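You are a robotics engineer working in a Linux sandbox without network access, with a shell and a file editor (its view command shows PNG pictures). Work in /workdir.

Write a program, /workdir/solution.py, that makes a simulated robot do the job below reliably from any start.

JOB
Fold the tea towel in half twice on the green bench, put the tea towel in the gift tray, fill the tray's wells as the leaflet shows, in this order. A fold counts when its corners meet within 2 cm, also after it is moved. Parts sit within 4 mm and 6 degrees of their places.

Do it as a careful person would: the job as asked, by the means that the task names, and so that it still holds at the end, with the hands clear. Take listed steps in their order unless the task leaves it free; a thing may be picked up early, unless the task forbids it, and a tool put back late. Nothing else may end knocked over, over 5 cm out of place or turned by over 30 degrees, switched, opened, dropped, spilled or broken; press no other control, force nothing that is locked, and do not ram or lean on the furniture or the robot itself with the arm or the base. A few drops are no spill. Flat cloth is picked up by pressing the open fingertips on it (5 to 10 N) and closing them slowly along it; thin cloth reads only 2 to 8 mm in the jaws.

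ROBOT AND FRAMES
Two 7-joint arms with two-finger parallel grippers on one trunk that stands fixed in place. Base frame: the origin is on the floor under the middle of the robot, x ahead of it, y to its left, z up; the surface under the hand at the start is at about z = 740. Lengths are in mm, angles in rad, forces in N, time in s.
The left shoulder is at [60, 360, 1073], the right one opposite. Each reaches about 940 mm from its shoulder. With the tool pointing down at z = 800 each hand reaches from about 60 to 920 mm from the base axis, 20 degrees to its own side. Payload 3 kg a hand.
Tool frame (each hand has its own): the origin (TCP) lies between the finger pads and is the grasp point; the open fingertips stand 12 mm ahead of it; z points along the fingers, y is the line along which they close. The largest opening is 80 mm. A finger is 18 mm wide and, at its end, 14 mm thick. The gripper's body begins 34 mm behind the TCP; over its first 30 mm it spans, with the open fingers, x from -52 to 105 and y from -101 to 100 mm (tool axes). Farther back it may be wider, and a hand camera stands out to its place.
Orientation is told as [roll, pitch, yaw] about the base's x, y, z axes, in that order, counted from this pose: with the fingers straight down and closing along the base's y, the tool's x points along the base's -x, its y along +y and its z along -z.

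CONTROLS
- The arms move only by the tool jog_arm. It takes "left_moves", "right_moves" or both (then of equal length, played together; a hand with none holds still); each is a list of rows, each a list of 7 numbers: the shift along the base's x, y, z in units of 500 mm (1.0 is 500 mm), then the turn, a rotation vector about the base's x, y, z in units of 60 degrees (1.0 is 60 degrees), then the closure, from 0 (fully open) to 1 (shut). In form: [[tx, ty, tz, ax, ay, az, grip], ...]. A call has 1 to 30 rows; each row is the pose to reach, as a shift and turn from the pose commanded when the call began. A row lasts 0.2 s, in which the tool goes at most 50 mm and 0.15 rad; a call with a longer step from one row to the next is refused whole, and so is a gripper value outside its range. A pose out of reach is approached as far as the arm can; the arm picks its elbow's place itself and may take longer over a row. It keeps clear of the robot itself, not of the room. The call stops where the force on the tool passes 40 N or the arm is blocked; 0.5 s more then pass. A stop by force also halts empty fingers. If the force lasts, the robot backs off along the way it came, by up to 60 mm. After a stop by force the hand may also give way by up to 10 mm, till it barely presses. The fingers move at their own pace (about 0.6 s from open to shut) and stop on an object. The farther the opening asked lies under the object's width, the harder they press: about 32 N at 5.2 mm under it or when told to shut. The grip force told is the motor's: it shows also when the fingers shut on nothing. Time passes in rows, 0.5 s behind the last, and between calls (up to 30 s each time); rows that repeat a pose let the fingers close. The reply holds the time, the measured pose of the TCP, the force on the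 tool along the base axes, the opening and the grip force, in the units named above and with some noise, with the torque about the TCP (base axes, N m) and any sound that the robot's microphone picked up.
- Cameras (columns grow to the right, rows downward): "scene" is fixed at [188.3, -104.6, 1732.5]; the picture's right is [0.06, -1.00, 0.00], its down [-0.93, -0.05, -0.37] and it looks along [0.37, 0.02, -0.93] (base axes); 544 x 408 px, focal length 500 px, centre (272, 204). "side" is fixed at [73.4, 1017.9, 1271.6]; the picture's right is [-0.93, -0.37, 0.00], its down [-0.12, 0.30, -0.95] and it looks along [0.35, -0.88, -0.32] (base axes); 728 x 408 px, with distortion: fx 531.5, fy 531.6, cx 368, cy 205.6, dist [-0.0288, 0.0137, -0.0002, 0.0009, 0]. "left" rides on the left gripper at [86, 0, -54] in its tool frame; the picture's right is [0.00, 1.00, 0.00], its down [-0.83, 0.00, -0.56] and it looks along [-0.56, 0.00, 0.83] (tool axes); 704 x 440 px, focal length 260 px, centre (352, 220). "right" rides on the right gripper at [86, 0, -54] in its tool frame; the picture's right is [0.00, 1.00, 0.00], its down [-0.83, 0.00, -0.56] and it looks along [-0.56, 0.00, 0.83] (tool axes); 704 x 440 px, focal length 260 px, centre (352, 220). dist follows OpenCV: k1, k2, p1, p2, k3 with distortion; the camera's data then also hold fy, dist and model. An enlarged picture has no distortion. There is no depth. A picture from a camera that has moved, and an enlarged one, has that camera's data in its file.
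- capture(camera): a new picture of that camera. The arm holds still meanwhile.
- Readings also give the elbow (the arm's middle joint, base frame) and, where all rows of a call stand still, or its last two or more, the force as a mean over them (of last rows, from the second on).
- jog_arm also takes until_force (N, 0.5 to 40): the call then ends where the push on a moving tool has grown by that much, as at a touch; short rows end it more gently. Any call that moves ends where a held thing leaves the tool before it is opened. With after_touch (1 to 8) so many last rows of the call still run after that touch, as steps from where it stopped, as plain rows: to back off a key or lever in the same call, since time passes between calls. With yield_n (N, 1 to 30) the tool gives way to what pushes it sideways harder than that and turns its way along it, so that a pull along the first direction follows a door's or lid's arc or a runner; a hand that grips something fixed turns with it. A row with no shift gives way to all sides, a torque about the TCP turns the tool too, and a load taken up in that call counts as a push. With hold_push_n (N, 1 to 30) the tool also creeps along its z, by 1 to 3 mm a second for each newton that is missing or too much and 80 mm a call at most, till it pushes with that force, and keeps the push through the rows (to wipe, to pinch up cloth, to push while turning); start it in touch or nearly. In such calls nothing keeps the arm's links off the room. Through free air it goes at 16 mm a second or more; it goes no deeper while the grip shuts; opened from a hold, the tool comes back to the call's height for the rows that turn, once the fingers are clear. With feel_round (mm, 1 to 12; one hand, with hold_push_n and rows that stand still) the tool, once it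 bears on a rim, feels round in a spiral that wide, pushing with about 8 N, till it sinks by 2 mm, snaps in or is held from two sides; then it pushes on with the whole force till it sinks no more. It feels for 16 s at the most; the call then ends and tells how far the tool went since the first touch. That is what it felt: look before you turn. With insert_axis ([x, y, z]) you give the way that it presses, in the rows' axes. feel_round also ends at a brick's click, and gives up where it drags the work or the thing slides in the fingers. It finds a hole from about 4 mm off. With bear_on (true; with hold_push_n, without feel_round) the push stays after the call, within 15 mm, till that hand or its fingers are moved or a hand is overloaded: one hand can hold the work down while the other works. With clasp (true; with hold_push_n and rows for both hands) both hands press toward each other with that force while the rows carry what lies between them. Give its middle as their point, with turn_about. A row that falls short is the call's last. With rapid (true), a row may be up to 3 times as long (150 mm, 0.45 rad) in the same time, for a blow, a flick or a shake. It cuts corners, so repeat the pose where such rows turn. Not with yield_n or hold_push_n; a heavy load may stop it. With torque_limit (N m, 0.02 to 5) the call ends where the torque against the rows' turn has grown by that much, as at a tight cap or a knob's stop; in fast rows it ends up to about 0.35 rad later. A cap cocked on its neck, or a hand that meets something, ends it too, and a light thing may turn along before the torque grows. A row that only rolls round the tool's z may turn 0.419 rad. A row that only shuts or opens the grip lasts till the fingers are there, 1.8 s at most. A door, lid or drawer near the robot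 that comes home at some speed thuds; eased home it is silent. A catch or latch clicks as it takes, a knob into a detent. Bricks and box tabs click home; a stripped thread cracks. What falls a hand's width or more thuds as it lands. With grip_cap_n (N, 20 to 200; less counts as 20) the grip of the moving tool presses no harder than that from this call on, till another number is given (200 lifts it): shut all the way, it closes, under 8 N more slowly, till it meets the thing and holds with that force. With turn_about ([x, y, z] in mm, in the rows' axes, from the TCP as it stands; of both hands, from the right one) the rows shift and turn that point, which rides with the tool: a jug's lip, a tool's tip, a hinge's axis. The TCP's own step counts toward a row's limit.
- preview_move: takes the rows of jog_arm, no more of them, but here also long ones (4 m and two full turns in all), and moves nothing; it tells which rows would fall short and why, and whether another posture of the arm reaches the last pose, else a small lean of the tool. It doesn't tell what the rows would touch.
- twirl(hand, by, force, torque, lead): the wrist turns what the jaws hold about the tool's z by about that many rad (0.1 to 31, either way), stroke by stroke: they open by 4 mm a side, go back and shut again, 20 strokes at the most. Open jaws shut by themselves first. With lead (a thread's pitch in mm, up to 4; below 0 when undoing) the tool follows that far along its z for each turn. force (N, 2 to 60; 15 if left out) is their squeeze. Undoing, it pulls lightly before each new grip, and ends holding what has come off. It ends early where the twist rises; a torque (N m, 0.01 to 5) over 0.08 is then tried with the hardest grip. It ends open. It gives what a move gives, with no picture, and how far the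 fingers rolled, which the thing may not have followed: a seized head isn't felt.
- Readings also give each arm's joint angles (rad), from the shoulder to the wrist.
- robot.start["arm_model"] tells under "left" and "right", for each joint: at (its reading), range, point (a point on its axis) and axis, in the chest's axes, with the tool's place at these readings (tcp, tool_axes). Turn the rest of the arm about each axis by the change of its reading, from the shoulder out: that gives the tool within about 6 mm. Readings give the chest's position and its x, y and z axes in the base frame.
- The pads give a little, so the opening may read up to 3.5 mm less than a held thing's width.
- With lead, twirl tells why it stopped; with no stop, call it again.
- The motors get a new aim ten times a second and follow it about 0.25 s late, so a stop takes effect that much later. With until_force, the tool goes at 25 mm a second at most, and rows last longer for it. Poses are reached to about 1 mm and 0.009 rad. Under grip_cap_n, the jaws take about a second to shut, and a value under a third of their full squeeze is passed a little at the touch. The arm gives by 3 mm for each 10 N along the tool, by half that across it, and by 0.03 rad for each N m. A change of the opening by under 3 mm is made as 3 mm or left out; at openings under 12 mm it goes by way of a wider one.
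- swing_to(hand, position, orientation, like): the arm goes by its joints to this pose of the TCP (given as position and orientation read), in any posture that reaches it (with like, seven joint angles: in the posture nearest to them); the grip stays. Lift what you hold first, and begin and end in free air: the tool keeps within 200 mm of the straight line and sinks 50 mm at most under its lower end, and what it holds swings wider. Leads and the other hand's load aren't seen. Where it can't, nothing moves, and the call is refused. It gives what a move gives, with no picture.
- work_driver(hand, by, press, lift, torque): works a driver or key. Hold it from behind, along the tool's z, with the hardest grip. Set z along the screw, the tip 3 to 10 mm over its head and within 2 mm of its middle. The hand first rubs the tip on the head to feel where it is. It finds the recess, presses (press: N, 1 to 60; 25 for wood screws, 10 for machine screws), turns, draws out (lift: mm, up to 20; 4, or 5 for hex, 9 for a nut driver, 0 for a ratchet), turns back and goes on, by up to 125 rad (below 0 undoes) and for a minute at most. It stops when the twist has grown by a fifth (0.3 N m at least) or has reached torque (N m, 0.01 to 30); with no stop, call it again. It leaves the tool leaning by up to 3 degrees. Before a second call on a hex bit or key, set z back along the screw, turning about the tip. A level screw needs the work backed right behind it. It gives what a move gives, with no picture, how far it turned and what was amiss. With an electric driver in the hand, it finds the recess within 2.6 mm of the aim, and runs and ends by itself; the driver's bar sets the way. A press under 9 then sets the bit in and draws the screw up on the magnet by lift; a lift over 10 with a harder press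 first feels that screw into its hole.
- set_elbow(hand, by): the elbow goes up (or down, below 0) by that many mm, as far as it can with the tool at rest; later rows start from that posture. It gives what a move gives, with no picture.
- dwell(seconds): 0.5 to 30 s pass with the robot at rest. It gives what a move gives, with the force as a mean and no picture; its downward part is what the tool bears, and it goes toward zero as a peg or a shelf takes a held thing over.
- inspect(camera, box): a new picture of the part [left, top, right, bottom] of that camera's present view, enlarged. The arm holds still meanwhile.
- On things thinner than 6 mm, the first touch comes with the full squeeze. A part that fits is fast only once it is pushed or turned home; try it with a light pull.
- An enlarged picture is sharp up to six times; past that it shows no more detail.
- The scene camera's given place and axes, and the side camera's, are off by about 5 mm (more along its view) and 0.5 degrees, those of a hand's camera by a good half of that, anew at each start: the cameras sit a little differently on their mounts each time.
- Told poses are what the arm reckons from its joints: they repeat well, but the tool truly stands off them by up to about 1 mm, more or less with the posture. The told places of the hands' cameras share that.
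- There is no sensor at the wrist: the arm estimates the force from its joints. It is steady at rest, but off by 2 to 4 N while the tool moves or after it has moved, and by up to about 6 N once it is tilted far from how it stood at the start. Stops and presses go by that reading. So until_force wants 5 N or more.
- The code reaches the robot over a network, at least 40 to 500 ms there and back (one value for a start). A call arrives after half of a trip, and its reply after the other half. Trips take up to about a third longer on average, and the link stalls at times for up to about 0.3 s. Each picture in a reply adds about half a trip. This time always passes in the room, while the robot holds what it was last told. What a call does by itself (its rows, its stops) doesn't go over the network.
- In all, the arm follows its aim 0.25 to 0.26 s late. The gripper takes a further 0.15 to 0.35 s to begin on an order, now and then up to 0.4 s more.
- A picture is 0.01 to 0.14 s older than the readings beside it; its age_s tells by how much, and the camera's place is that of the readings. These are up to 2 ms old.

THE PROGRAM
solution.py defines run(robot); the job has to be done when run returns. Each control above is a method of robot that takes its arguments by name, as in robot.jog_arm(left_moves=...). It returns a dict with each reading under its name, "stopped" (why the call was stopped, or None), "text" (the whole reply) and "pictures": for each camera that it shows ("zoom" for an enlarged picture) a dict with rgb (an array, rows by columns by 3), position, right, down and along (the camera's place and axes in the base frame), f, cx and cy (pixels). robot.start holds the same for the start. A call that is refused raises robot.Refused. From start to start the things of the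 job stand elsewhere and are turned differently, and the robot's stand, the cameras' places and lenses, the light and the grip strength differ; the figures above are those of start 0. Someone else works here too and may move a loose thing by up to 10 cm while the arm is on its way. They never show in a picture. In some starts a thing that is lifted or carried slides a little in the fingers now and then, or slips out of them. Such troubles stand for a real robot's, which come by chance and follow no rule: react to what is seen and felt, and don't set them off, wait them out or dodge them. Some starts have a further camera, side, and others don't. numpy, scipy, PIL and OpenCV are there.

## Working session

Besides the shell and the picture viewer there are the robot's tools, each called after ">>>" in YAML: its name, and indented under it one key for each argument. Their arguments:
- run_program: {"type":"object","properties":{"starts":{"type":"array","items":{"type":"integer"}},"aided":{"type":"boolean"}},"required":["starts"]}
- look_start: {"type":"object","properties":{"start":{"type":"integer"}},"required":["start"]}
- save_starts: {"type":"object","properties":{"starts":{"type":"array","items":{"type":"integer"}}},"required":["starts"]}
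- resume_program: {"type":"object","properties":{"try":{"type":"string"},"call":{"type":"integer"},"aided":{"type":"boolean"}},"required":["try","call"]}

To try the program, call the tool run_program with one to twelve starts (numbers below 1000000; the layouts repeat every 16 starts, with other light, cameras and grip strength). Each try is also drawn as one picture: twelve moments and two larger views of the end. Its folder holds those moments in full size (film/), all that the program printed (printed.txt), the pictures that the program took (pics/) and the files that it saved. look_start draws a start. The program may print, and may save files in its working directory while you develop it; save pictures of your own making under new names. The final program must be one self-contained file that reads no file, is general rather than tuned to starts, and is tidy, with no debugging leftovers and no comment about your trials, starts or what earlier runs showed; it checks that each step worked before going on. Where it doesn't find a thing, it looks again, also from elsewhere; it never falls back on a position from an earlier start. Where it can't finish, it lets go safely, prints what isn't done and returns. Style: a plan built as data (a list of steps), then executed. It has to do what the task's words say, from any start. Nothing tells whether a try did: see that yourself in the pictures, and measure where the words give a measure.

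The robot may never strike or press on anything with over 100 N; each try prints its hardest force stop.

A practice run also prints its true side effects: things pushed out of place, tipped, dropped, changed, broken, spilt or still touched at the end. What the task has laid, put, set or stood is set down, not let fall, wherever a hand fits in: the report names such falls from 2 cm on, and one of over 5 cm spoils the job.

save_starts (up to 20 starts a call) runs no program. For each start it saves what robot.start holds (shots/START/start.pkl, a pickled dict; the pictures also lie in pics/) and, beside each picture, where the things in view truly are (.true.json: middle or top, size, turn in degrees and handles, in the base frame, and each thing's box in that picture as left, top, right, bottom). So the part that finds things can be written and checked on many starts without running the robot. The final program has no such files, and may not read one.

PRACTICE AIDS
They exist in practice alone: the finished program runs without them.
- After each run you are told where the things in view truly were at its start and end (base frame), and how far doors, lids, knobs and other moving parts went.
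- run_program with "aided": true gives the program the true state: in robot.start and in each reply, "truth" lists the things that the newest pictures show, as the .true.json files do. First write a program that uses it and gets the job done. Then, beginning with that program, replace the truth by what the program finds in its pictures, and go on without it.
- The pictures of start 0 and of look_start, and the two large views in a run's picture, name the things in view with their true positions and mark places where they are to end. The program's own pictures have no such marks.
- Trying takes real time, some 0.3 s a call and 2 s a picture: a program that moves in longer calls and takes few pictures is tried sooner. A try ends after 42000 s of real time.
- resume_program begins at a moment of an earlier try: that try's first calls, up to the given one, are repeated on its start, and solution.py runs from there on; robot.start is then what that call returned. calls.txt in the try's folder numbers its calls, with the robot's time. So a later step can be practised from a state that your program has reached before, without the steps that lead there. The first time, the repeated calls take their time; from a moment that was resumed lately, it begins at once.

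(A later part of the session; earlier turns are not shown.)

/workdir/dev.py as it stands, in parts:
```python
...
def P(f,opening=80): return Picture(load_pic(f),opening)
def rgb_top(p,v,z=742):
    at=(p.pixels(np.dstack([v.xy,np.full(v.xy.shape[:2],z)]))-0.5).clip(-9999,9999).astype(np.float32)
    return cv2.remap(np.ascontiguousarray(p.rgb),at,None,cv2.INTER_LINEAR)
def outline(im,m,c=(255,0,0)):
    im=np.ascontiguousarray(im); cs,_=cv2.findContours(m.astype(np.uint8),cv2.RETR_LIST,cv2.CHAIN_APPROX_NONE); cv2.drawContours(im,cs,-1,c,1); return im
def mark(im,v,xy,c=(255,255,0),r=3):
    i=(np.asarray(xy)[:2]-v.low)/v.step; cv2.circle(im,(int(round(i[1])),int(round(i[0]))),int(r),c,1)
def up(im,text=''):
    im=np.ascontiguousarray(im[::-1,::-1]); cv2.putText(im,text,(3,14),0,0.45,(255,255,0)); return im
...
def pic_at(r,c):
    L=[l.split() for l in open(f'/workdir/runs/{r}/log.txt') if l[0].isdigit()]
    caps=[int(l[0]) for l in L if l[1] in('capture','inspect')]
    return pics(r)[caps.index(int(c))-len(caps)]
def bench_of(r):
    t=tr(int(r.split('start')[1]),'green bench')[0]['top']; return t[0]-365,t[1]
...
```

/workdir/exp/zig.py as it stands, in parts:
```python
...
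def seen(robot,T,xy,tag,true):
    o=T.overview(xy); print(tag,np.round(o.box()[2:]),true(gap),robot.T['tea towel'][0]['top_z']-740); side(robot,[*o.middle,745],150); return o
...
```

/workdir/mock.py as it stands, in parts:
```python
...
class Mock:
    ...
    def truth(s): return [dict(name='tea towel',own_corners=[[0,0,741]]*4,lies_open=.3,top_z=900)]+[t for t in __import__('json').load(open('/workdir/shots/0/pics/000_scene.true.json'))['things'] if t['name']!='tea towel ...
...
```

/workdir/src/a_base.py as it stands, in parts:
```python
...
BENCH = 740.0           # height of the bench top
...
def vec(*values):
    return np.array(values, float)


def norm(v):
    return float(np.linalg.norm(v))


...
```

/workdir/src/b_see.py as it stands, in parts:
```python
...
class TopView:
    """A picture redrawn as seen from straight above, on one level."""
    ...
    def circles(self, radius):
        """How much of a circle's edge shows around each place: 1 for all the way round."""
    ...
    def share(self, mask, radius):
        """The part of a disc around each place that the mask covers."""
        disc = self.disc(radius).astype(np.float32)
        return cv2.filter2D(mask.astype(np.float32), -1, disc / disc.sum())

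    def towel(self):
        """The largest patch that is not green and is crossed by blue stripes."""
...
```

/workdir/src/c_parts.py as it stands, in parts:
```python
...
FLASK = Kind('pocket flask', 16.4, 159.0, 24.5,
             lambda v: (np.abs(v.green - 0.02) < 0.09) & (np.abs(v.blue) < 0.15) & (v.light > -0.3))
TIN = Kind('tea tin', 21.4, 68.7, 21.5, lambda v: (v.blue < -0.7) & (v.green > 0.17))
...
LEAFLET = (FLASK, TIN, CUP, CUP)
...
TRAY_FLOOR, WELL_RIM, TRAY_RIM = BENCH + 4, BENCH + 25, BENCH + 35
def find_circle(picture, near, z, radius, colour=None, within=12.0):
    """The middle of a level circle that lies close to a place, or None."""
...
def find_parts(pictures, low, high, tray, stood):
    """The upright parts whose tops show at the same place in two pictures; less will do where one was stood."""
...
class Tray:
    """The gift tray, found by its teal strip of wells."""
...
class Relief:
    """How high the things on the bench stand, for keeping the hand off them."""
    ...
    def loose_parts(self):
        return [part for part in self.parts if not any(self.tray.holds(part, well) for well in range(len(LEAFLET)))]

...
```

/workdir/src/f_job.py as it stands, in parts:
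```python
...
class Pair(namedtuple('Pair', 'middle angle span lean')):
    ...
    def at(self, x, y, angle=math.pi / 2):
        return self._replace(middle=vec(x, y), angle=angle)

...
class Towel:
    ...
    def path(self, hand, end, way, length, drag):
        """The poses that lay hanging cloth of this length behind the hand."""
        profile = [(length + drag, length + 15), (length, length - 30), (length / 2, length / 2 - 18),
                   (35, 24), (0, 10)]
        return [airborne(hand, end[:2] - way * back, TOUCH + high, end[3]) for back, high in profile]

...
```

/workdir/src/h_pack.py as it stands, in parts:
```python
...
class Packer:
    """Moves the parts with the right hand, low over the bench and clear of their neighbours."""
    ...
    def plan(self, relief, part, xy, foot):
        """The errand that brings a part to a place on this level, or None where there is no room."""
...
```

View /workdir/runs/162_start115/film.png

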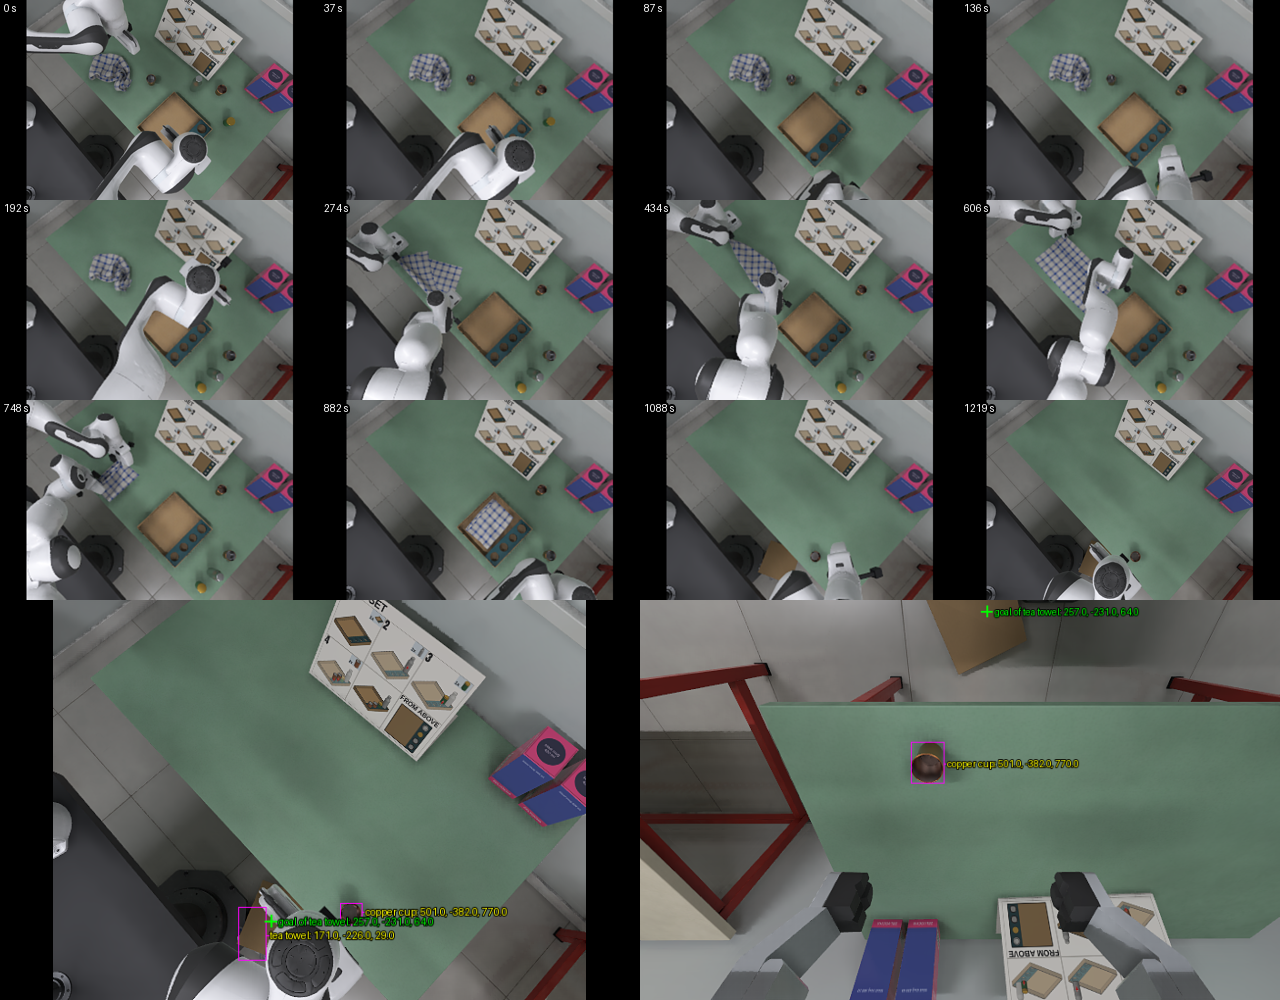

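```bash
cd /workdir && grep -n "lower " runs/162_start115/log.txt | grep '##'; cat ln.sh; ./ln.sh 162_start115 448 472 r; cat src/c_parts.py
```

```text
47:## #44 83s  lower tea tin -0.2 up7
71:## #67 127s  lower pocket flask 0.2 up7
95:## #90 172s  lower copper cup -0.6 up7
539:## #388 896s  lower pocket flask -0.8 up48
566:## #414 944s  lower tea tin 0.3 up48
593:## #440 992s  lower copper cup -0.4 up48
622:## #466 1045s  lower copper cup -4.1 up48
#!/bin/bash
# ln.sh run_start from to [hand]
awk -v a=$2 -v b=$3 '$1+0>=a && $1+0<=b && $1 ~ /^[0-9]+$/' runs/$1/log.txt | sed -E 's/jog_arm //; s/stopped in row ([0-9]+) \(([lr])[a-z]* hand\): /!\1\2 /; s/the force on the tool passed its limit at //; s/\(the readings[^|]*//; s/; the commanded[^|]*//; s/the force on the tool changed by as much as was asked/touch/' | { case "$4" in l) sed -E 's/\| r .*J[-0-9.,]*//';; r) sed -E 's/\| l [^|]*//';; *) cat;; esac; } | cut -c1-${W:-200}
448 capture fill_well>take_stock>survey
449 take_stock>survey>travel t=1008  | r [767 -32 1100] F[0 -0 0] w79.6 J0.4,0.5,0.0,-0.1,-2.6
450 capture fill_well>take_stock>survey
451 take_stock>survey>travel t=1011  | r [767 -252 1100] F[-0 1 -1] w79.6 J0.1,0.3,0.0,-0.1,-2.9
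452 capture fill_well>take_stock>survey
453 take_stock>survey>travel t=1013  | r [767 -472 1100] F[1 -1 -0] w79.6 J-0.1,0.3,-0.0,0.1,-3.2
454 capture fill_well>take_stock>survey
455 seat>pinpoint>travel t=1020  | r [528 -392 1012] F[-1 0 -3] w79.6 J-0.0,-0.2,-0.0,-0.0,-0.5
456 seat>pinpoint>travel t=1022  | r [494 -380 940] F[-1 0 1] w79.6 J-0.0,-0.1,-0.0,-0.0,-0.1
457 capture fill_well>seat>pinpoint
458 bring>pinpoint>travel t=1026  | r [923 -310 891] F[-0 1 -0] w71.6 J0.1,1.1,-0.0,0.0,0.0
459 capture seat>bring>pinpoint
460 fill_well>seat>bring t=1028  | r [923 -310 825] F[-0 -1 -1] w71.6 J0.1,1.2,-0.0,0.0,0.0
461 fill_well>seat>bring t=1030  | r [923 -310 790] F[-0 0 -1] w71.6 J0.1,1.3,-0.0,0.0,0.0
462 seat>bring>set_jaws t=1031  | r [923 -310 791] F[0 -0 -0] w49.2 J0.1,1.3,-0.0,0.0,0.0
463 fill_well>seat>bring t=1039  | r [496 -458 839] F[-0 -1 -2] w49.2 J0.5,0.2,-0.6,2.4,-2.4
464 fill_well>seat>bring t=1041  | r [497 -381 839] F[0 0 -1] w49.2 J0.6,0.2,-0.6,2.6,-2.6
465 fill_well>seat t=1042  | r [497 -381 831] F[0 -1 -1] w49.2 J0.6,0.3,-0.6,2.7,-2.6
466 fill_well>seat>lower t=1045 !11r touch| r [498 -381 791] F[0 2 -2] w49.2 J0.6,0.4,-0.5,2.7,-2.6
467 seat>release>set_jaws t=1046  | r [498 -381 791] F[0 2 -1] w71.2 J0.6,0.4,-0.5,2.7,-2.6
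468 fill_well>seat>release t=1047  | r [498 -381 862] F[-0 0 -1] w71.2 J0.6,0.2,-0.6,2.6,-2.5
469 take_stock>survey>travel t=1049  | r [498 -382 861] F[0 1 -1] w71.2 J0.6,0.2,-0.6,2.6,-2.5
470 take_stock>survey>travel t=1056  | r [549 -460 1087] F[-2 1 -1] w80.0 J2.1,0.5,-2.4,0.7,-3.2
471 take_stock>survey>travel t=1057  | r [557 -472 1100] F[-0 0 -0] w80.0 J2.1,0.4,-2.4,0.6,-3.6
472 capture fill_well>take_stock>survey


# ---------------------------------------------------------------- the parts and the tray

# A part is known by its round top: that circle's radius, its height and its colour.
Kind = namedtuple('Kind', 'name radius height girth colour')
Part = namedtuple('Part', 'kind xy foot')

FLASK = Kind('pocket flask', 16.4, 159.0, 24.5,
             lambda v: (np.abs(v.green - 0.02) < 0.09) & (np.abs(v.blue) < 0.15) & (v.light > -0.3))
TIN = Kind('tea tin', 21.4, 68.7, 21.5, lambda v: (v.blue < -0.7) & (v.green > 0.17))
CUP = Kind('copper cup', 24.6, 61.0, 25.5, lambda v: (v.green < 0.13) & (v.blue < 0.15))

# The leaflet: with the wells on the right they hold, from the far end, these parts.
LEAFLET = (FLASK, TIN, CUP, CUP)
WELL_RADII = (24.7, 21.1, 22.0, 22.0)
WELL_PITCH = 68.0
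TRAY_FLOOR, WELL_RIM, TRAY_RIM = BENCH + 4, BENCH + 25, BENCH + 35


def find_circle(picture, near, z, radius, colour=None, within=12.0):
    """The middle of a level circle that lies close to a place, or None."""
    view = TopView(picture, near - radius - within - 8, near + radius + within + 8, z, 0.7)
    score = view.circles(radius) * (np.linalg.norm(view.xy - near, axis=-1) < within)
    peak = np.maximum(score - 0.8 * score.max(), 0)
    if score.max() < 0.42:
        return None
    middle = view.low + view.step * vec(*ndimage.center_of_mass(peak))
    if colour and colour(view)[np.linalg.norm(view.xy - middle, axis=-1) < radius - 4].mean() < 0.6:
        return None
    return middle


def find_parts(pictures, low, high, tray, stood):
    """The upright parts whose tops show at the same place in two pictures; less will do where one was stood."""
    parts = []
    for kind in dict.fromkeys(LEAFLET):
        views = [TopView(picture, low, high, BENCH + 2 + kind.height) for picture in pictures]
        scores = [v.circles(kind.radius) * v.share(v.seen & kind.colour(v), kind.radius - 4) * (1 - 0.45 * v.towel())
                  for v in views]
        agreed = np.sort([ndimage.maximum_filter(score, 3) for score in scores], axis=0)[-2]
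        agreed += 0.15 * np.any([np.linalg.norm(views[0].xy - xy, axis=-1) < 10 for xy in stood[kind]], axis=0)
        total = np.sum(scores, axis=0)
        for _ in range(LEAFLET.count(kind)):
            if agreed.max() > 0.36:
                best = np.unravel_index(np.argmax(total * (agreed > 0.9 * agreed.max())), total.shape)
                xy = views[0].xy[best]
                parts.append(Part(kind, xy, TRAY_FLOOR if tray.covers(xy) else BENCH))
                agreed[np.linalg.norm(views[0].xy - xy, axis=-1) < 45] = 0
    return parts


class Tray:
    """The gift tray, found by its teal strip of wells."""

    def __init__(self, pictures, low, high):
        views = [TopView(picture, low, high, WELL_RIM) for picture in pictures]
        view = views[0]
        teal = sum(v.seen & (np.abs(v.blue - 0.35) < 0.15) & (np.abs(v.green - 0.17) < 0.08) for v in views)
        patches, count = ndimage.label(view.grow(teal >= 2, 6))
        strip = (teal >= 2) & (patches == 1 + np.argmax(np.bincount(patches.ravel(), minlength=2)[1:]))
        if not count or strip.sum() < 500:
            raise Trouble('the gift tray is not in view')
        middle, sides, degrees = cv2.minAreaRect(view.xy[strip].astype(np.float32))
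        if not (255 < max(sides) < 290 and 55 < min(sides) < 95):
            raise Trouble('the gift tray is not wholly in view')
        self.strip = vec(*middle)
        self.along = heading(math.radians(degrees) + (0 if sides[0] > sides[1] else math.pi / 2))
        green = np.any([v.bench() for v in views], axis=0)
        beside = self.strip + np.linspace(-90, 90, 10)[:, None] * self.along
        if view.at(green, beside + 110 * across(self.along)).sum() > view.at(green, beside - 110 * across(self.along)).sum():
            self.along = -self.along
        self.wells = [self.strip + (1.5 - i) * WELL_PITCH * self.along for i in range(len(LEAFLET))]
        self.compartment = self.strip + 139 * across(self.along)

    def covers(self, xy, margin=0.0):
        offsets = xy - self.strip
        return ((np.abs(offsets @ self.along) < 140 + margin)
                & (np.abs(offsets @ across(self.along) - 102) < 143 + margin))

    def encloses(self, points):
        """Whether the points lie within the walls of the large compartment."""
        return (np.abs((points - self.compartment) @ np.transpose([self.along, across(self.along)])) < (142, 108)).all()

    def corners(self):
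        return np.array([self.strip + a * self.along + b * across(self.along) for a in (-140, 140) for b in (-41, 245)])

    def holds(self, part, well, within=12.0):
        return part.kind is LEAFLET[well] and norm(part.xy - self.wells[well]) < within


class Relief:
    """How high the things on the bench stand, for keeping the hand off them."""

    def __init__(self, pictures, low, high, tray, parts):
        views = [TopView(picture, low, high, BENCH, 4.0) for picture in pictures]
        self.view = view = views[0]
        self.tray, self.parts = tray, parts
        known = tray.covers(view.xy, 12) | np.any([v.bench() for v in views], axis=0)
        for part in parts:
            known |= np.linalg.norm(view.xy - part.xy, axis=-1) < 60
        towel = view.grow(np.any([v.towel() for v in views], axis=0), 8) & ~known
        other = view.grow(view.grow(view.grow(~known & ~towel, -8), 40), -32)
        sloping = np.minimum(260, 10 + 2.2 * view.step * ndimage.distance_transform_edt(other))
        self.fixed = BENCH + np.maximum(other * sloping, 60 * towel)
        self.fixed[tray.covers(view.xy, 3)] = TRAY_RIM

    def is_filled(self, well):
        return any(self.tray.holds(part, well) for part in self.parts)

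    def loose_parts(self):
        return [part for part in self.parts if not any(self.tray.holds(part, well) for well in range(len(LEAFLET)))]

    def without(self, taken, slope=8):
        """The heights with one part taken away; they fall off steeply beside each thing."""
        heights = self.fixed
        for part in self.parts:
            if part is not taken:
                gap = np.linalg.norm(self.view.xy - part.xy, axis=-1) - part.kind.girth - 3
                heights = np.maximum(heights, part.foot + part.kind.height - slope * np.maximum(gap, 0))
        return heights
```

```bash
cd /workdir && awk '/^455 /,/^473 /' runs/162_start115/log.txt | cut -c1-110; sed -n 460,466p runs/162_start115/calls.txt | cut -c1-300; cat > t1.py <<'E'
from dev import *
r='162_start115'; near,by=bench_of(r); ps=[P(pic_at(r,c)) for c in (446,448,450,452,454)]
low,high=vec(near+4,by-632),vec(near+700,by+632); T=Tray(ps,low,high); R=Relief(ps,low,high,T,find_parts(ps,low,high,T,{k:[] for k in LEAFLET}))
print([(p.kind.name,p.xy,p.foot) for p in R.parts],T.strip)
class C: arms=None
K=Packer(C); e=K.plan(R,R.loose_parts()[0],T.wells[3],TRAY_FLOOR); np.set_printoptions(precision=2,suppress=True); print(e.pick,e.place); print(e.way)
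E
python t1.py
```

```text
455 jog_arm seat>pinpoint>travel t=1020  | l [380 660 1080] F[0 -1 -0] w79.6 J-0.7,-0.3,-0.0,-0.0,-0.8 | r [52
456 jog_arm seat>pinpoint>travel t=1022  | l [380 660 1080] F[-0 -2 0] w79.6 J-0.7,-0.3,-0.0,-0.0,-0.8 | r [49
457 capture fill_well>seat>pinpoint
458 jog_arm bring>pinpoint>travel t=1026  | l [380 660 1080] F[-0 0 0] w79.6 J-0.7,-0.3,-0.0,-0.0,-0.8 | r [92
459 capture seat>bring>pinpoint
460 jog_arm fill_well>seat>bring t=1028  | l [380 660 1080] F[-0 0 1] w79.6 J-0.7,-0.3,-0.0,-0.0,-0.8 | r [923
461 jog_arm fill_well>seat>bring t=1030  | l [380 660 1080] F[-0 -0 1] w79.6 J-0.7,-0.3,-0.0,-0.0,-0.8 | r [92
462 jog_arm seat>bring>set_jaws t=1031  | l [380 660 1080] F[-0 -0 1] w79.6 J-0.7,-0.3,-0.0,-0.0,-0.8 | r [923
463 jog_arm fill_well>seat>bring t=1039  | l [380 660 1080] F[-0 0 1] w79.6 J-0.7,-0.3,-0.0,-0.0,-0.8 | r [496
      [244 -129 26] [138 -127 72] [126 -129 57] [223 -165 18] open 0.14 top 88.0
464 jog_arm fill_well>seat>bring t=1041  | l [380 660 1080] F[-1 -0 1] w79.6 J-0.7,-0.3,-0.0,-0.0,-0.8 | r [49
      [243 -129 25] [158 -164 75] [129 -147 55] [222 -166 18] open 0.13 top 79.0
465 jog_arm fill_well>seat t=1042  | l [380 660 1080] F[-1 -0 1] w79.6 J-0.7,-0.3,-0.0,-0.0,-0.8 | r [497 -381
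466 jog_arm fill_well>seat>lower t=1045 stopped in row 11 (right hand): the force on the tool changed by as mu
## #466 1045s  lower copper cup -4.1 up48
467 jog_arm seat>release>set_jaws t=1046  | l [380 660 1080] F[-1 -1 1] w79.6 J-0.7,-0.3,-0.0,-0.0,-0.8 | r [4
468 jog_arm fill_well>seat>release t=1047  | l [380 660 1080] F[-0 -1 1] w79.6 J-0.7,-0.3,-0.0,-0.0,-0.8 | r [
469 jog_arm take_stock>survey>travel t=1049  | l [380 660 1080] F[-0 -1 2] w79.6 J-0.7,-0.3,-0.0,-0.0,-0.8 | r
470 jog_arm take_stock>survey>travel t=1056  | l [380 660 1080] F[0 -1 -0] w79.6 J-0.7,-0.3,-0.0,-0.0,-0.8 | r
471 jog_arm take_stock>survey>travel t=1057  | l [380 660 1080] F[-0 -0 0] w79.6 J-0.7,-0.3,-0.0,-0.0,-0.8 | r
472 capture fill_well>take_stock>survey
473 jog_arm take_stock>survey>travel t=1060  | l [380 660 1080] F[1 -0 -0] w79.6 J-0.7,-0.3,-0.0,-0.0,-0.8 | r
460 1027.6 s jog_arm
461 1029.6 s jog_arm
462 1031.2 s jog_arm
463 1039.1 s jog_arm
464 1040.8 s jog_arm
465 1041.8 s jog_arm
466 1044.8 s jog_arm
[('pocket flask', array([ 700., -382.]), 744.0), ('tea tin', array([ 632., -382.]), 744.0), ('copper cup', array([ 566., -382.]), 744.0), ('copper cup', array([ 922., -308.]), 740.0)] [ 596. -378.]
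[ 922.   -308.    791.      0.05    0.6     0.03] [ 494.   -378.    795.      0.04    0.6     0.03]
[[ 922.   -308.    798.      0.05    0.6     0.03]
 [ 905.11 -328.02  798.      0.05    0.6     0.03]
 [ 902.01 -348.    798.      0.05    0.6     0.03]
 [ 902.   -368.    798.      0.05    0.6     0.03]
 [ 901.95 -388.    798.      0.05    0.6     0.03]
 [ 899.03 -408.    798.      0.05    0.6     0.03]
 [ 889.8  -428.    798.      0.04    0.6     0.03]
 [ 873.94 -448.    798.      0.04    0.6     0.03]
 [ 854.06 -468.    798.      0.04    0.6     0.03]
 [ 838.41 -488.    798.      0.04    0.6     0.03]
 [ 825.53 -508.    798.      0.04    0.6     0.03]
 [ 806.   -527.79  798.      0.04    0.6     0.03]
 [ 786.   -539.37  798.      0.04    0.6     0.03]
 [ 766.   -540.    798.      0.04    0.6     0.03]
 [ 746.   -540.    798.      0.04    0.6     0.03]
 [ 726.   -539.1   798.      0.04    0.6     0.03]
 [ 706.   -536.15  798.      0.04    0.6     0.03]
 [ 686.   -534.95  798.      0.04    0.6     0.03]
 [ 666.   -528.58  798.      0.04    0.6     0.03]
 [ 646.   -518.89  798.      0.04    0.6     0.03]
 [ 626.   -500.01  798.      0.04    0.6     0.03]
 [ 606.   -483.12  798.      0.04    0.6     0.03]
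 [ 586.   -479.97  798.      0.04    0.6     0.03]
 [ 566.   -476.7   798.      0.04    0.6     0.03]
 [ 546.   -472.16  798.      0.04    0.6     0.03]
 [ 526.   -472.    798.      0.04    0.6     0.03]
 [ 506.21 -470.48  798.      0.04    0.6     0.03]
 [ 495.52 -459.79  798.      0.04    0.6     0.03]
 [ 494.63 -455.94  839.      0.04    0.6     0.03]
 [ 494.63 -455.94  839.      0.04    0.6     0.03]
 [ 494.   -436.    839.      0.04    0.6     0.03]
 [ 494.   -416.    839.      0.04    0.6     0.03]
 [ 494.   -396.02  839.      0.04    0.6     0.03]
 [ 494.   -378.    839.      0.04    0.6     0.03]]
```

```bash
cd /workdir && grep '^##' runs/162_start124/log.txt | grep -E "Could|plough"; W=330 ./ln.sh 162_start124 352 374 | sed -E 's/left hand out of reach, approached as far as the arm can//'
```

```text
## #353 770s  >plough 4.4 5.3 y0,-2,-18 x0,6,10 z1,5,7,20 GAP 28
## #356 781s Could not put the towel in the tray: the left hand stayed 51 mm short: None.
## #613 1416s  >plough 4.9 7.0 y4,-8,-64 x0,12,16 z7,9,6,13 GAP 70
## #616 1426s Could not put the towel in the tray: the left hand stayed 51 mm short: None.
352 put_in_tray>put_in_tray>plough t=766  | l [384 123 769] F[0 -0 1] w80.0 J-1.2,-0.8,2.2,1.0,0.4 | r [562 123 835] F[-0 1 -2] w5.3 J0.4,0.9,0.5,-0.3,-2.4
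353 put_in_tray>plough>clasp t=770  | l [389 87 763] F[2 1 4] w4.4 J-1.4,-0.6,2.5,1.4,-0.0 | r [562 123 836] F[-1 2 -1] w5.3 J0.4,0.9,0.5,-0.3,-2.4
354 put_in_tray>put_in_tray>follow t=777  | l [357 -278 780] F[0 -1 2] w4.3 J-1.2,-1.5,1.9,1.1,0.8 | r [538 -279 777] F[1 -0 -1] w5.3 J-0.4,0.6,0.5,-0.1,-3.0
355 put_in_tray>put_in_tray>set_jaws t=778  | l [358 -277 779] F[0 0 2] w40.3 J-1.2,-1.5,1.9,1.1,0.8 | r [538 -280 777] F[1 0 -1] w40.3 J-0.4,0.6,0.5,-0.1,-3.0
356 put_in_tray>put_in_tray>follow t=781  | l [357 -292 813] F[-0 1 0] w40.3 J-1.1,-1.6,1.6,1.3,0.7 | r [538 -293 820] F[1 1 -3] w40.3 J0.5,0.4,-0.3,0.4,-3.3 REACH : row 2 (row 2: the arm would meet the other arm; short by 10.0 mm and 0.035 rad)
357 let_go>put_down>let_go t=782  | l [358 -292 813] F[-0 1 0] w40.3 J-1.1,-1.6,1.6,1.3,0.7 | r [538 -293 820] F[1 1 -3] w40.3 J0.5,0.4,-0.3,0.4,-3.3
358 put_down>let_go>set_jaws t=783  | l [358 -292 813] F[-0 1 0] w80.0 J-1.1,-1.6,1.6,1.3,0.7 | r [538 -293 820] F[1 1 -3] w80.0 J0.5,0.4,-0.3,0.4,-3.3
359 put_down>let_go>rise t=784  | l [358 -292 848] F[-0 0 0] w80.0 J-1.1,-1.7,1.5,1.4,0.7 | r [538 -293 871] F[-0 1 -2] w80.0 J0.5,0.3,-0.4,0.3,-3.3 REACH : row 2 (row 2: the arm would meet the other arm; short by 15.0 mm and 0.0 rad)
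360 let_go>rest>travel t=785  | l [358 -292 850] F[-0 0 0] w80.0 J-1.1,-1.7,1.5,1.4,0.7 | r [538 -293 870] F[0 1 -2] w80.0 J0.5,0.3,-0.4,0.3,-3.3 REACH : row 1 (row 1: the arm would meet the other arm; short by 37.0 mm and 0.0 rad)
361 swing_to let_go>rest>swing t=790  | l [380 660 1080] F[1 0 2] w80.0 J-0.7,-0.3,-0.0,-0.0,-0.8 | r [538 -293 870] F[-1 0 -1] w80.0 J0.5,0.3,-0.4,0.3,-3.3
362 let_go>rest>travel t=795  | l [380 660 1080] F[-1 1 1] w80.0 J-0.7,-0.3,-0.0,-0.0,-0.7 | r [444 -323 1064] F[-0 2 -2] w80.0 J0.2,-0.5,-0.1,-0.0,-0.5
363 let_go>rest>travel t=797  | l [380 660 1080] F[-0 1 0] w80.0 J-0.7,-0.3,-0.0,-0.0,-0.7 | r [420 -330 1080] F[-0 1 0] w80.0 J0.1,-0.6,0.0,-0.0,0.1
364 find>overview>travel t=801  | l [380 659 1080] F[0 -0 -0] w80.0 J-0.7,-0.3,-0.0,-0.0,-0.7 | r [365 231 1106] F[-0 2 -3] w80.0 J0.6,0.4,0.7,-0.3,1.2
365 swing_to overview>untwist>swing t=803  | l [380 660 1080] F[0 0 -1] w80.0 J-0.7,-0.3,-0.0,-0.0,-0.7 | r [365 232 1107] F[1 3 -3] w80.0 J1.1,0.3,0.0,-0.0,1.1
366 capture find>overview>outline
367 find>overview>travel t=806  | l [380 660 1079] F[0 -0 -0] w80.0 J-0.7,-0.3,-0.0,-0.0,-0.7 | r [305 -4 1105] F[-2 2 -1] w80.0 J1.0,-0.4,-0.0,-0.0,1.0
368 capture find>overview>outline
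369 shake_out>rest>travel t=807  | l [380 660 1080] F[0 -0 -0] w80.0 J-0.7,-0.3,-0.0,-0.0,-0.7 | r [305 -4 1105] F[-2 2 -1] w80.0 J1.0,-0.4,-0.0,-0.0,1.0
370 shake_out>pinch>travel t=811  | l [380 660 1080] F[0 -0 0] w80.0 J-0.7,-0.3,-0.0,-0.0,-0.7 | r [385 -233 769] F[1 0 -0] w38.2 J0.7,0.3,-0.1,0.6,-0.4
371 pleat>press>touch_down t=814 !13r touch| l [380 659 1080] F[0 -0 0] w80.0 J-0.7,-0.3,-0.0,-0.0,-0.7 | r [385 -232 761] F[-0 3 3] w38.2 J0.6,0.3,-0.1,0.6,-0.4
372 take_hold>pleat>press t=817  | l [380 660 1080] F[0 -0 0] w80.0 J-0.7,-0.3,-0.0,-0.0,-0.7 | r [385 -232 760] F[-2 5 12] w2.3 J0.6,0.3,-0.0,0.6,-0.5
373 shake_out>pinch>take_hold t=818  | l [380 660 1080] F[0 -0 0] w80.0 J-0.7,-0.3,-0.0,-0.0,-0.7 | r [384 -233 775] F[-0 1 -4] w2.3 J0.7,0.3,-0.2,0.5,-0.4
374 spread>shake_out>rise t=820  | l [380 660 1079] F[1 -0 0] w80.0 J-0.7,-0.3,-0.0,-0.0,-0.7 | r [385 -233 925] F[1 2 -2] w2.3 J0.8,-0.4,-0.5,-0.3,0.2
```

```bash
cd /workdir && for s in 118 122; do grep '^##' runs/162_start$s/log.txt | grep -E "Could|lower|survey" | cut -c4-110; done
```

```text
#44 88s  lower tea tin 0.2 up7
#79 170s  lower pocket flask -0.1 up7
#115 254s  lower copper cup -0.7 up7
#151 340s  lower copper cup 0.3 up7
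#399 992s  lower pocket flask -0.7 up48
#436 1070s  lower pocket flask 0.0 up44
#474 1150s  lower pocket flask -0.2 up44
#500 1204s Could not stand the pocket flask in well 1: the pocket flask does not stand in its well.
#537 1288s Could not stand the pocket flask in well 1: the pocket flask is not between the fingers.
#580 1374s  lower pocket flask -0.4 up44
#618 1451s  lower pocket flask 0.0 up44
#656 1530s  lower pocket flask 0.1 up44
#694 1612s  lower tea tin 0.1 up48
#718 1659s Could not stand the copper cup in well 3: the copper cup is not between the fingers.
#749 1718s  lower copper cup -0.3 up48
#774 1768s  lower copper cup 0.1 up48
#46 100s  lower copper cup -0.8 up7
#70 155s  lower tea tin -0.5 up7
#94 209s  lower pocket flask -0.1 up7
#295 745s Could not put the towel in the tray: again.
#518 1344s  lower pocket flask -0.2 up48
#544 1399s  lower tea tin -0.8 up48
#570 1455s  lower copper cup -0.1 up48
#595 1506s Could not stand the copper cup in well 4: the copper cup is not between the fingers.
#630 1582s  lower copper cup 17.8 up48
#633 1587s  lower copper cup 17.7 up48
#636 1592s  lower copper cup 16.5 up48
#639 1597s  lower copper cup 17.3 up48
#642 1602s  lower copper cup 17.7 up48
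#642 1602s Could not stand the copper cup in well 4: the copper cup does not go into its well.
#645 1614s  lower copper cup -0.5 up48
#680 1689s  lower copper cup 18.0 up48
#683 1693s  lower copper cup 17.4 up48
#686 1698s  lower copper cup 18.0 up48
#689 1703s  lower copper cup 17.7 up48
#692 1708s  lower copper cup 17.5 up48
#692 1708s Could not stand the copper cup in well 4: the copper cup does not go into its well.
#695 1720s  lower copper cup -0.5 up48
#730 1796s  lower copper cup 17.7 up48
#733 1800s  lower copper cup 16.5 up48
#736 1805s  lower copper cup 17.5 up48
#739 1810s  lower copper cup 17.4 up48
#742 1814s  lower copper cup 16.8 up48
#742 1814s Could not stand the copper cup in well 4: the copper cup does not go into its well.
#745 1827s  lower copper cup -0.8 up48
#780 1905s  lower copper cup 17.0 up48
#783 1909s  lower copper cup 21.5 up48
#785 1914s  lower copper cup -0.6 up48
```

```bash
cd /workdir && python - <<'E'
from dev import *
def caps(r,pat,a,b): return [int(l.split()[0]) for l in open(f'runs/{r}/log.txt') if l[0].isdigit() and 'capture' in l and pat in l and a<=int(l.split()[0])<=b]
L=[('162_start118',c) for c in caps('162_start118','survey',400,430)[:2]+caps('162_start118','pinpoint',400,436)]+[('162_start122',c) for c in caps('162_start122','pinpoint',571,630)]
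ims=[]
for r,c in L:
    im=cv2.resize(cv2.imread(pic_at(r,c)),(528,330),interpolation=cv2.INTER_AREA); cv2.putText(im,f'{r[-3:]} {c}',(5,20),0,0.6,(0,255,255),2); ims.append(im)
ims+=[cv2.resize(cv2.imread(pic_at('162_start122',caps('162_start122','pinpoint',745,780)[1])),(528,330),interpolation=cv2.INTER_AREA)]
cv2.imwrite('v/a.png',np.vstack([np.hstack(ims[i:i+3]) for i in (0,3,6)]))
E
./ln.sh 162_start122 585 598 r | cut -c1-130;  ./ln.sh 162_start122 619 630 r | cut -c1-130
```

```text
585 swing_to survey>untwist>swing t=1484  | r [624 -376 1100] F[-3 -0 -1] w80.0 J0.4,-0.2,-0.4,-0.1,-3.1
586 seat>pinpoint>travel t=1489  | r [396 -300 1019] F[-2 0 -1] w80.0 J-0.0,-0.6,0.2,0.1,-0.4
587 seat>pinpoint>travel t=1492  | r [344 -282 940] F[-1 0 -2] w80.0 J-0.1,-0.5,0.4,0.2,0.1
588 swing_to pinpoint>untwist>swing t=1493  | r [344 -282 940] F[-1 -0 -1] w80.0 J-0.3,-0.6,0.7,0.4,-0.0
589 capture fill_well>seat>pinpoint
590 bring>pinpoint>travel t=1498  | r [702 -132 891] F[-1 0 -1] w71.0 J-0.2,0.7,0.6,-0.5,0.7
591 swing_to pinpoint>untwist>swing t=1500  | r [702 -132 891] F[-2 -0 -2] w71.0 J0.3,0.6,-0.0,0.0,0.4
592 capture seat>bring>pinpoint
593 fill_well>seat>bring t=1502  | r [702 -132 824] F[0 0 -1] w71.0 J0.3,0.8,0.0,0.1,0.4
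594 fill_well>seat>bring t=1504  | r [702 -132 791] F[1 -0 0] w71.0 J0.3,0.9,0.0,0.1,0.4
595 seat>bring>set_jaws t=1506  | r [702 -132 791] F[1 -0 0] w0.0 J0.3,0.9,0.0,0.1,0.4
596 put_back>release>set_jaws t=1508  | r [702 -132 791] F[1 -0 0] w71.4 J0.3,0.9,0.0,0.1,0.4
597 let_go>put_back>release t=1510  | r [702 -132 861] F[0 1 -3] w71.4 J0.3,0.8,0.0,0.1,0.4
598 let_go>put_down>let_go t=1510  | r [702 -132 861] F[-0 1 -2] w71.4 J0.3,0.8,0.0,0.1,0.4
619 capture fill_well>seat>pinpoint
620 bring>pinpoint>travel t=1559  | r [698 -46 890] F[-1 0 -2] w71.0 J-0.1,0.8,0.7,-0.6,0.7
621 swing_to pinpoint>untwist>swing t=1561  | r [698 -46 891] F[-1 -1 -1] w71.0 J0.5,0.7,-0.0,0.0,0.4
622 capture seat>bring>pinpoint
623 fill_well>seat>bring t=1563  | r [699 -45 824] F[-2 0 -1] w71.0 J0.4,0.9,0.0,0.1,0.4
624 fill_well>seat>bring t=1565  | r [698 -45 791] F[-1 -2 -1] w71.0 J0.4,1.0,0.0,0.1,0.4
625 seat>bring>set_jaws t=1568  | r [698 -46 791] F[-2 -2 -1] w49.9 J0.4,1.0,0.0,0.1,0.4
626 fill_well>seat>bring t=1574  | r [408 -378 798] F[-1 0 -2] w49.9 J0.1,0.2,-0.1,-0.0,-0.1
627 fill_well>seat>bring t=1578  | r [348 -282 838] F[-3 0 -1] w49.9 J0.2,-0.1,0.0,0.1,0.1
628 fill_well>seat t=1579  | r [348 -282 831] F[-1 -0 1] w49.9 J0.2,-0.1,0.0,0.1,0.1
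629 fill_well>seat>lower t=1581 !7r touch| r [348 -282 813] F[0 -0 1] w49.9 J0.2,0.0,0.0,0.1,0.1
630 fill_well>seat>lower t=1582 !3r touch| r [348 -282 813] F[-2 -0 -1] w49.9 J0.2,0.0,0.0,0.1,0.1
```

View /workdir/v/a.png

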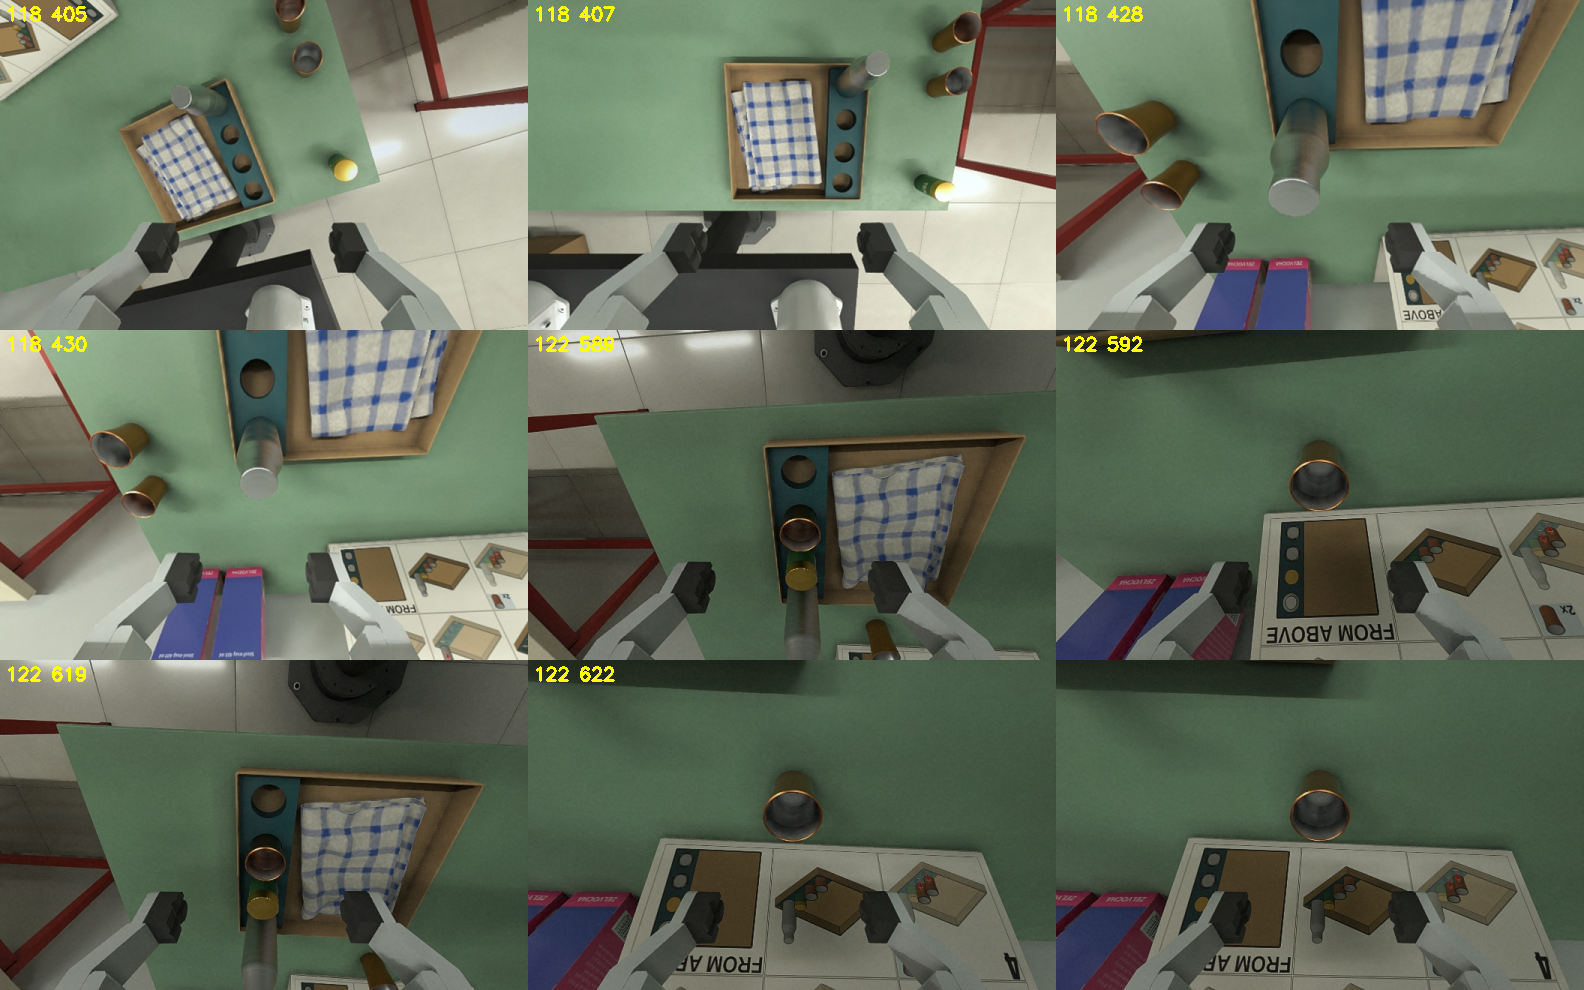

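```bash
cd /workdir && cat >> dev.py <<'E'
def caps(r,pat,a=0,b=1e9): return [int(l.split()[0]) for l in open(f'/workdir/runs/{r}/log.txt') if l[0].isdigit() and 'capture' in l and pat in l and a<=int(l.split()[0])<=b]
def surveys(r):
    c=caps(r,'take_stock>survey'); return np.split(c,np.nonzero(np.diff(c)>4)[0]+1)
E
cat > t1.py <<'E'
from dev import *
np.set_printoptions(precision=1,suppress=True)
r='162_start118'; near,by=bench_of(r); low,high=vec(near+4,by-632),vec(near+700,by+632)
for cs in surveys(r):
  if 360<cs[0]<480:
    ps=[P(pic_at(r,c)) for c in cs]; T=Tray(ps,low,high); print(cs[0],len(cs),[(p.kind.name[-4:],p.xy) for p in find_parts(ps,low,high,T,{k:[] for k in LEAFLET})],T.strip)
    if 400<cs[0]<420:
      for k,xy in (FLASK,vec(602,-432)),(TIN,vec(390,-612)):
        for p in ps:
            v=TopView(p,xy-80,xy+80,BENCH+2+k.height); V=TopView(p,low,high,BENCH+2+k.height); c=v.circles(k.radius)[34:47,34:47]; print(k.name[-4:],f"{c.max():.2f} {v.share(v.seen&k.colour(v),k.radius-4)[40,40]:.2f} tw{int(V.at(V.towel(),xy))} s{int(v.seen[40,40])} l{v.light[40,40]:.2f} g{v.green[40,40]:.2f} b{v.blue[40,40]:.2f}")
r='162_start122'; ims=[]
for c in caps(r,'seat>pinpoint',571):
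    p=P(pic_at(r,c)); xy=vec(348,-282); m=find_circle(p,xy,WELL_RIM,22.0); v=TopView(p,xy-45,xy+45,WELL_RIM,0.3); im=np.clip(rgb_top(p,v,WELL_RIM)*2.5,0,255).astype(np.uint8); mark(im,v,m,r=22/0.3); ims.append(up(im,str(c))); print(c,m)
cv2.imwrite('v/a.png',np.hstack(ims)[...,::-1])
E
python t1.py; grep -E 'seat>lower' runs/162_start122/log.txt | awk '$1>560' | sed -E 's/ jog.*\| r (\[[^]]*\]).*/\1/' | tr '\n' ' '; awk '$1>=560 && $1<=800 && $1 ~ /^[0-9]+$/{n=$1} /^      \[/{if(n)print n,$1,$2,$3}' runs/162_start122/log.txt
```

```text
368 11 [('lask', array([ 484., -622.])), (' tin', array([ 394., -622.])), (' cup', array([ 604., -620.])), (' cup', array([ 694., -620.]))] [ 501. -416.]
405 11 [('lask', array([ 602., -426.])), (' tin', array([ 394., -622.])), (' cup', array([ 604., -620.])), (' cup', array([ 694., -620.]))] [ 501. -416.]
lask 0.79 0.81 tw0 s1 l-0.05 g0.04 b-0.02
lask 0.77 0.93 tw0 s1 l-0.01 g0.04 b-0.03
lask 0.84 1.00 tw0 s1 l0.73 g-0.00 b0.08
lask 0.69 0.95 tw0 s1 l0.70 g0.00 b0.08
lask 0.69 0.87 tw1 s1 l0.69 g0.01 b0.05
lask 0.68 0.98 tw0 s1 l0.03 g0.03 b-0.03
lask 0.00 0.00 tw0 s0 l0.00 g0.00 b0.00
lask 0.00 0.00 tw0 s0 l0.00 g0.00 b0.00
lask 0.82 0.96 tw0 s1 l0.26 g0.02 b-0.03
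lask 0.77 0.90 tw0 s1 l0.01 g0.03 b-0.04
lask 0.72 0.80 tw1 s1 l-0.01 g0.04 b-0.01
 tin 0.92 0.46 tw0 s1 l0.20 g0.32 b-0.97
 tin 0.65 0.22 tw0 s1 l0.62 g0.06 b-0.09
 tin 0.80 0.09 tw0 s1 l0.68 g0.13 b-0.19
 tin 0.00 0.00 tw0 s0 l-0.12 g0.07 b-0.00
 tin 0.00 0.00 tw0 s0 l0.08 g0.31 b-0.97
 tin 0.49 0.20 tw0 s1 l0.66 g0.04 b-0.02
 tin 0.00 0.00 tw0 s0 l0.00 g0.00 b0.00
 tin 0.00 0.00 tw0 s0 l0.00 g0.00 b0.00
 tin 0.72 0.06 tw0 s1 l0.73 g0.00 b0.07
 tin 0.00 0.00 tw0 s0 l0.68 g0.00 b0.05
 tin 0.81 0.65 tw0 s1 l0.12 g0.32 b-1.00
442 11 [('lask', array([ 602., -426.])), (' tin', array([ 394., -622.])), (' cup', array([ 604., -620.])), (' cup', array([ 694., -620.]))] [ 500. -416.]
589 [ 351.2 -283.1]
619 [ 351.2 -283. ]
669 [ 353.1 -282.5]
719 [ 354.2 -283.2]
769 [ 357.2 -283.4]
570[416 -282 795] 629[348 -282 813] 630[348 -282 813] 632[350 -282 815] 633[350 -283 813] 635[348 -282 813] 636[347 -282 812] 638[348 -280 812] 639[348 -281 812] 641[349 -284 813] 642[349 -284 813] 679[351 -282 813] 680[351 -282 813] 682[352 -282 812] 683[352 -282 812] 685[350 -282 813] 686[349 -282 813] 688[350 -280 813] 689[350 -280 813] 691[351 -283 812] 692[350 -284 812] 729[351 -282 813] 730[351 -282 813] 732[354 -283 812] 733[353 -283 812] 735[351 -283 812] 736[351 -283 812] 738[351 -281 812] 739[351 -281 812] 741[351 -284 812] 742[351 -284 812] 779[354 -283 813] 780[354 -283 812] 782[357 -283 817] 783[357 -283 816] 785[352 -283 794] 
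```

View /workdir/v/a.png

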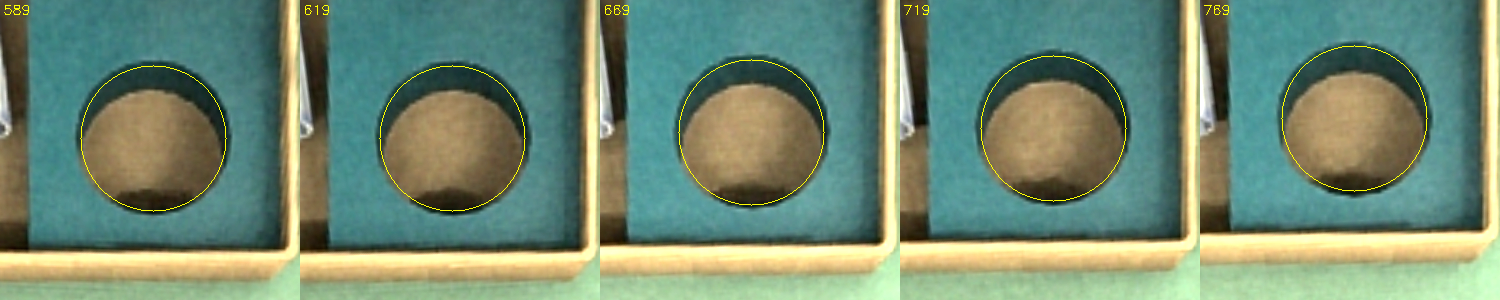

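```bash
cd /workdir && cat > t1.py <<'E'
from dev import *
np.set_printoptions(precision=1,suppress=True)
r='162_start118'; near,by=bench_of(r); low,high=vec(near+4,by-470),vec(near+350,by-100); ims=[]
cs=[c for c in surveys(r) if c[0]==368][0]; ps=[P(pic_at(r,c)) for c in cs]; tot=0
for p in ps:
    v=TopView(p,low,high,WELL_RIM,1.5); m=v.seen & (np.abs(v.blue - 0.35) < 0.15) & (np.abs(v.green - 0.17) < 0.08); tot=tot+m; ims.append(up(outline(rgb_top(p,v,WELL_RIM),m)))
    i=vec(near+170,by-382); print([round(float(v.at(x,i)),2) for x in (v.light,v.green,v.blue)],p.cast,end=' ')
ims.append(up(np.dstack([(tot*25).astype(np.uint8)]*3)))
cv2.imwrite('v/a.png',np.vstack([np.hstack(ims[i:i+6]) for i in (0,6)])[...,::-1])
E
python t1.py; cat > t2.py <<'E'
from dev import *
E={}
for d in sorted(glob.glob('runs/1[56][0-9]_start*')):
    if not os.path.exists(d+'/log.txt'): continue
    s=int(d.split('start')[1]); T=[t for t in truth(s%16) if t['name'] in('copper cup','tea tin','pocket flask')]; near,by=bench_of(d); first=True
    for l in open(d+'/log.txt'):
        m=re.search(r'\| r \[([^\]]*)\].* J(.*?)( |$)',l)
        if not m: continue
        p=np.array(m[1].split(),float)
        if 'bring>set_jaws' in l:
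            first=True
            for t in T:
                e=p[:2]-t['middle'][:2]
                if norm(e)<6: E.setdefault(t['name'],[]).append(e)
        if 'seat>lower' in l and first:
            first=False
            for i in range(4):
                e=p[:2]-(near+272-68*i,by-382)
                if norm(e)<6: E.setdefault(i,[]).append(e)
for k,e in E.items(): print(k,len(e),np.mean(e,0).round(2),np.std(e,0).round(2))
E
python t2.py
```

```text
[-0.35, 0.19, 0.45] [ 4.9  0.  -0. ] [-0.42, 0.18, 0.41] [ 4.8  0.  -0. ] [-0.15, 0.13, 0.26] [ 4.8  0.  -0. ] [-0.28, 0.15, 0.33] [ 4.9  0.  -0. ] [-0.34, 0.18, 0.4] [ 4.8  0.  -0. ] [-0.37, 0.16, 0.35] [ 4.8  0.  -0. ] [-0.3, 0.15, 0.35] [ 4.8  0.  -0. ] [-0.12, 0.11, 0.24] [ 4.8  0.  -0. ] [-0.23, 0.15, 0.33] [ 4.8  0.  -0. ] [-0.33, 0.18, 0.4] [ 4.9  0.  -0. ] [-0.35, 0.2, 0.44] [ 4.9  0.  -0. ] Traceback (most recent call last):
  File "/workdir/t2.py", line 13, in <module>
    e=p[:2]-t['middle'][:2]
            ~^^^^^^^^^^
KeyError: 'middle'
```

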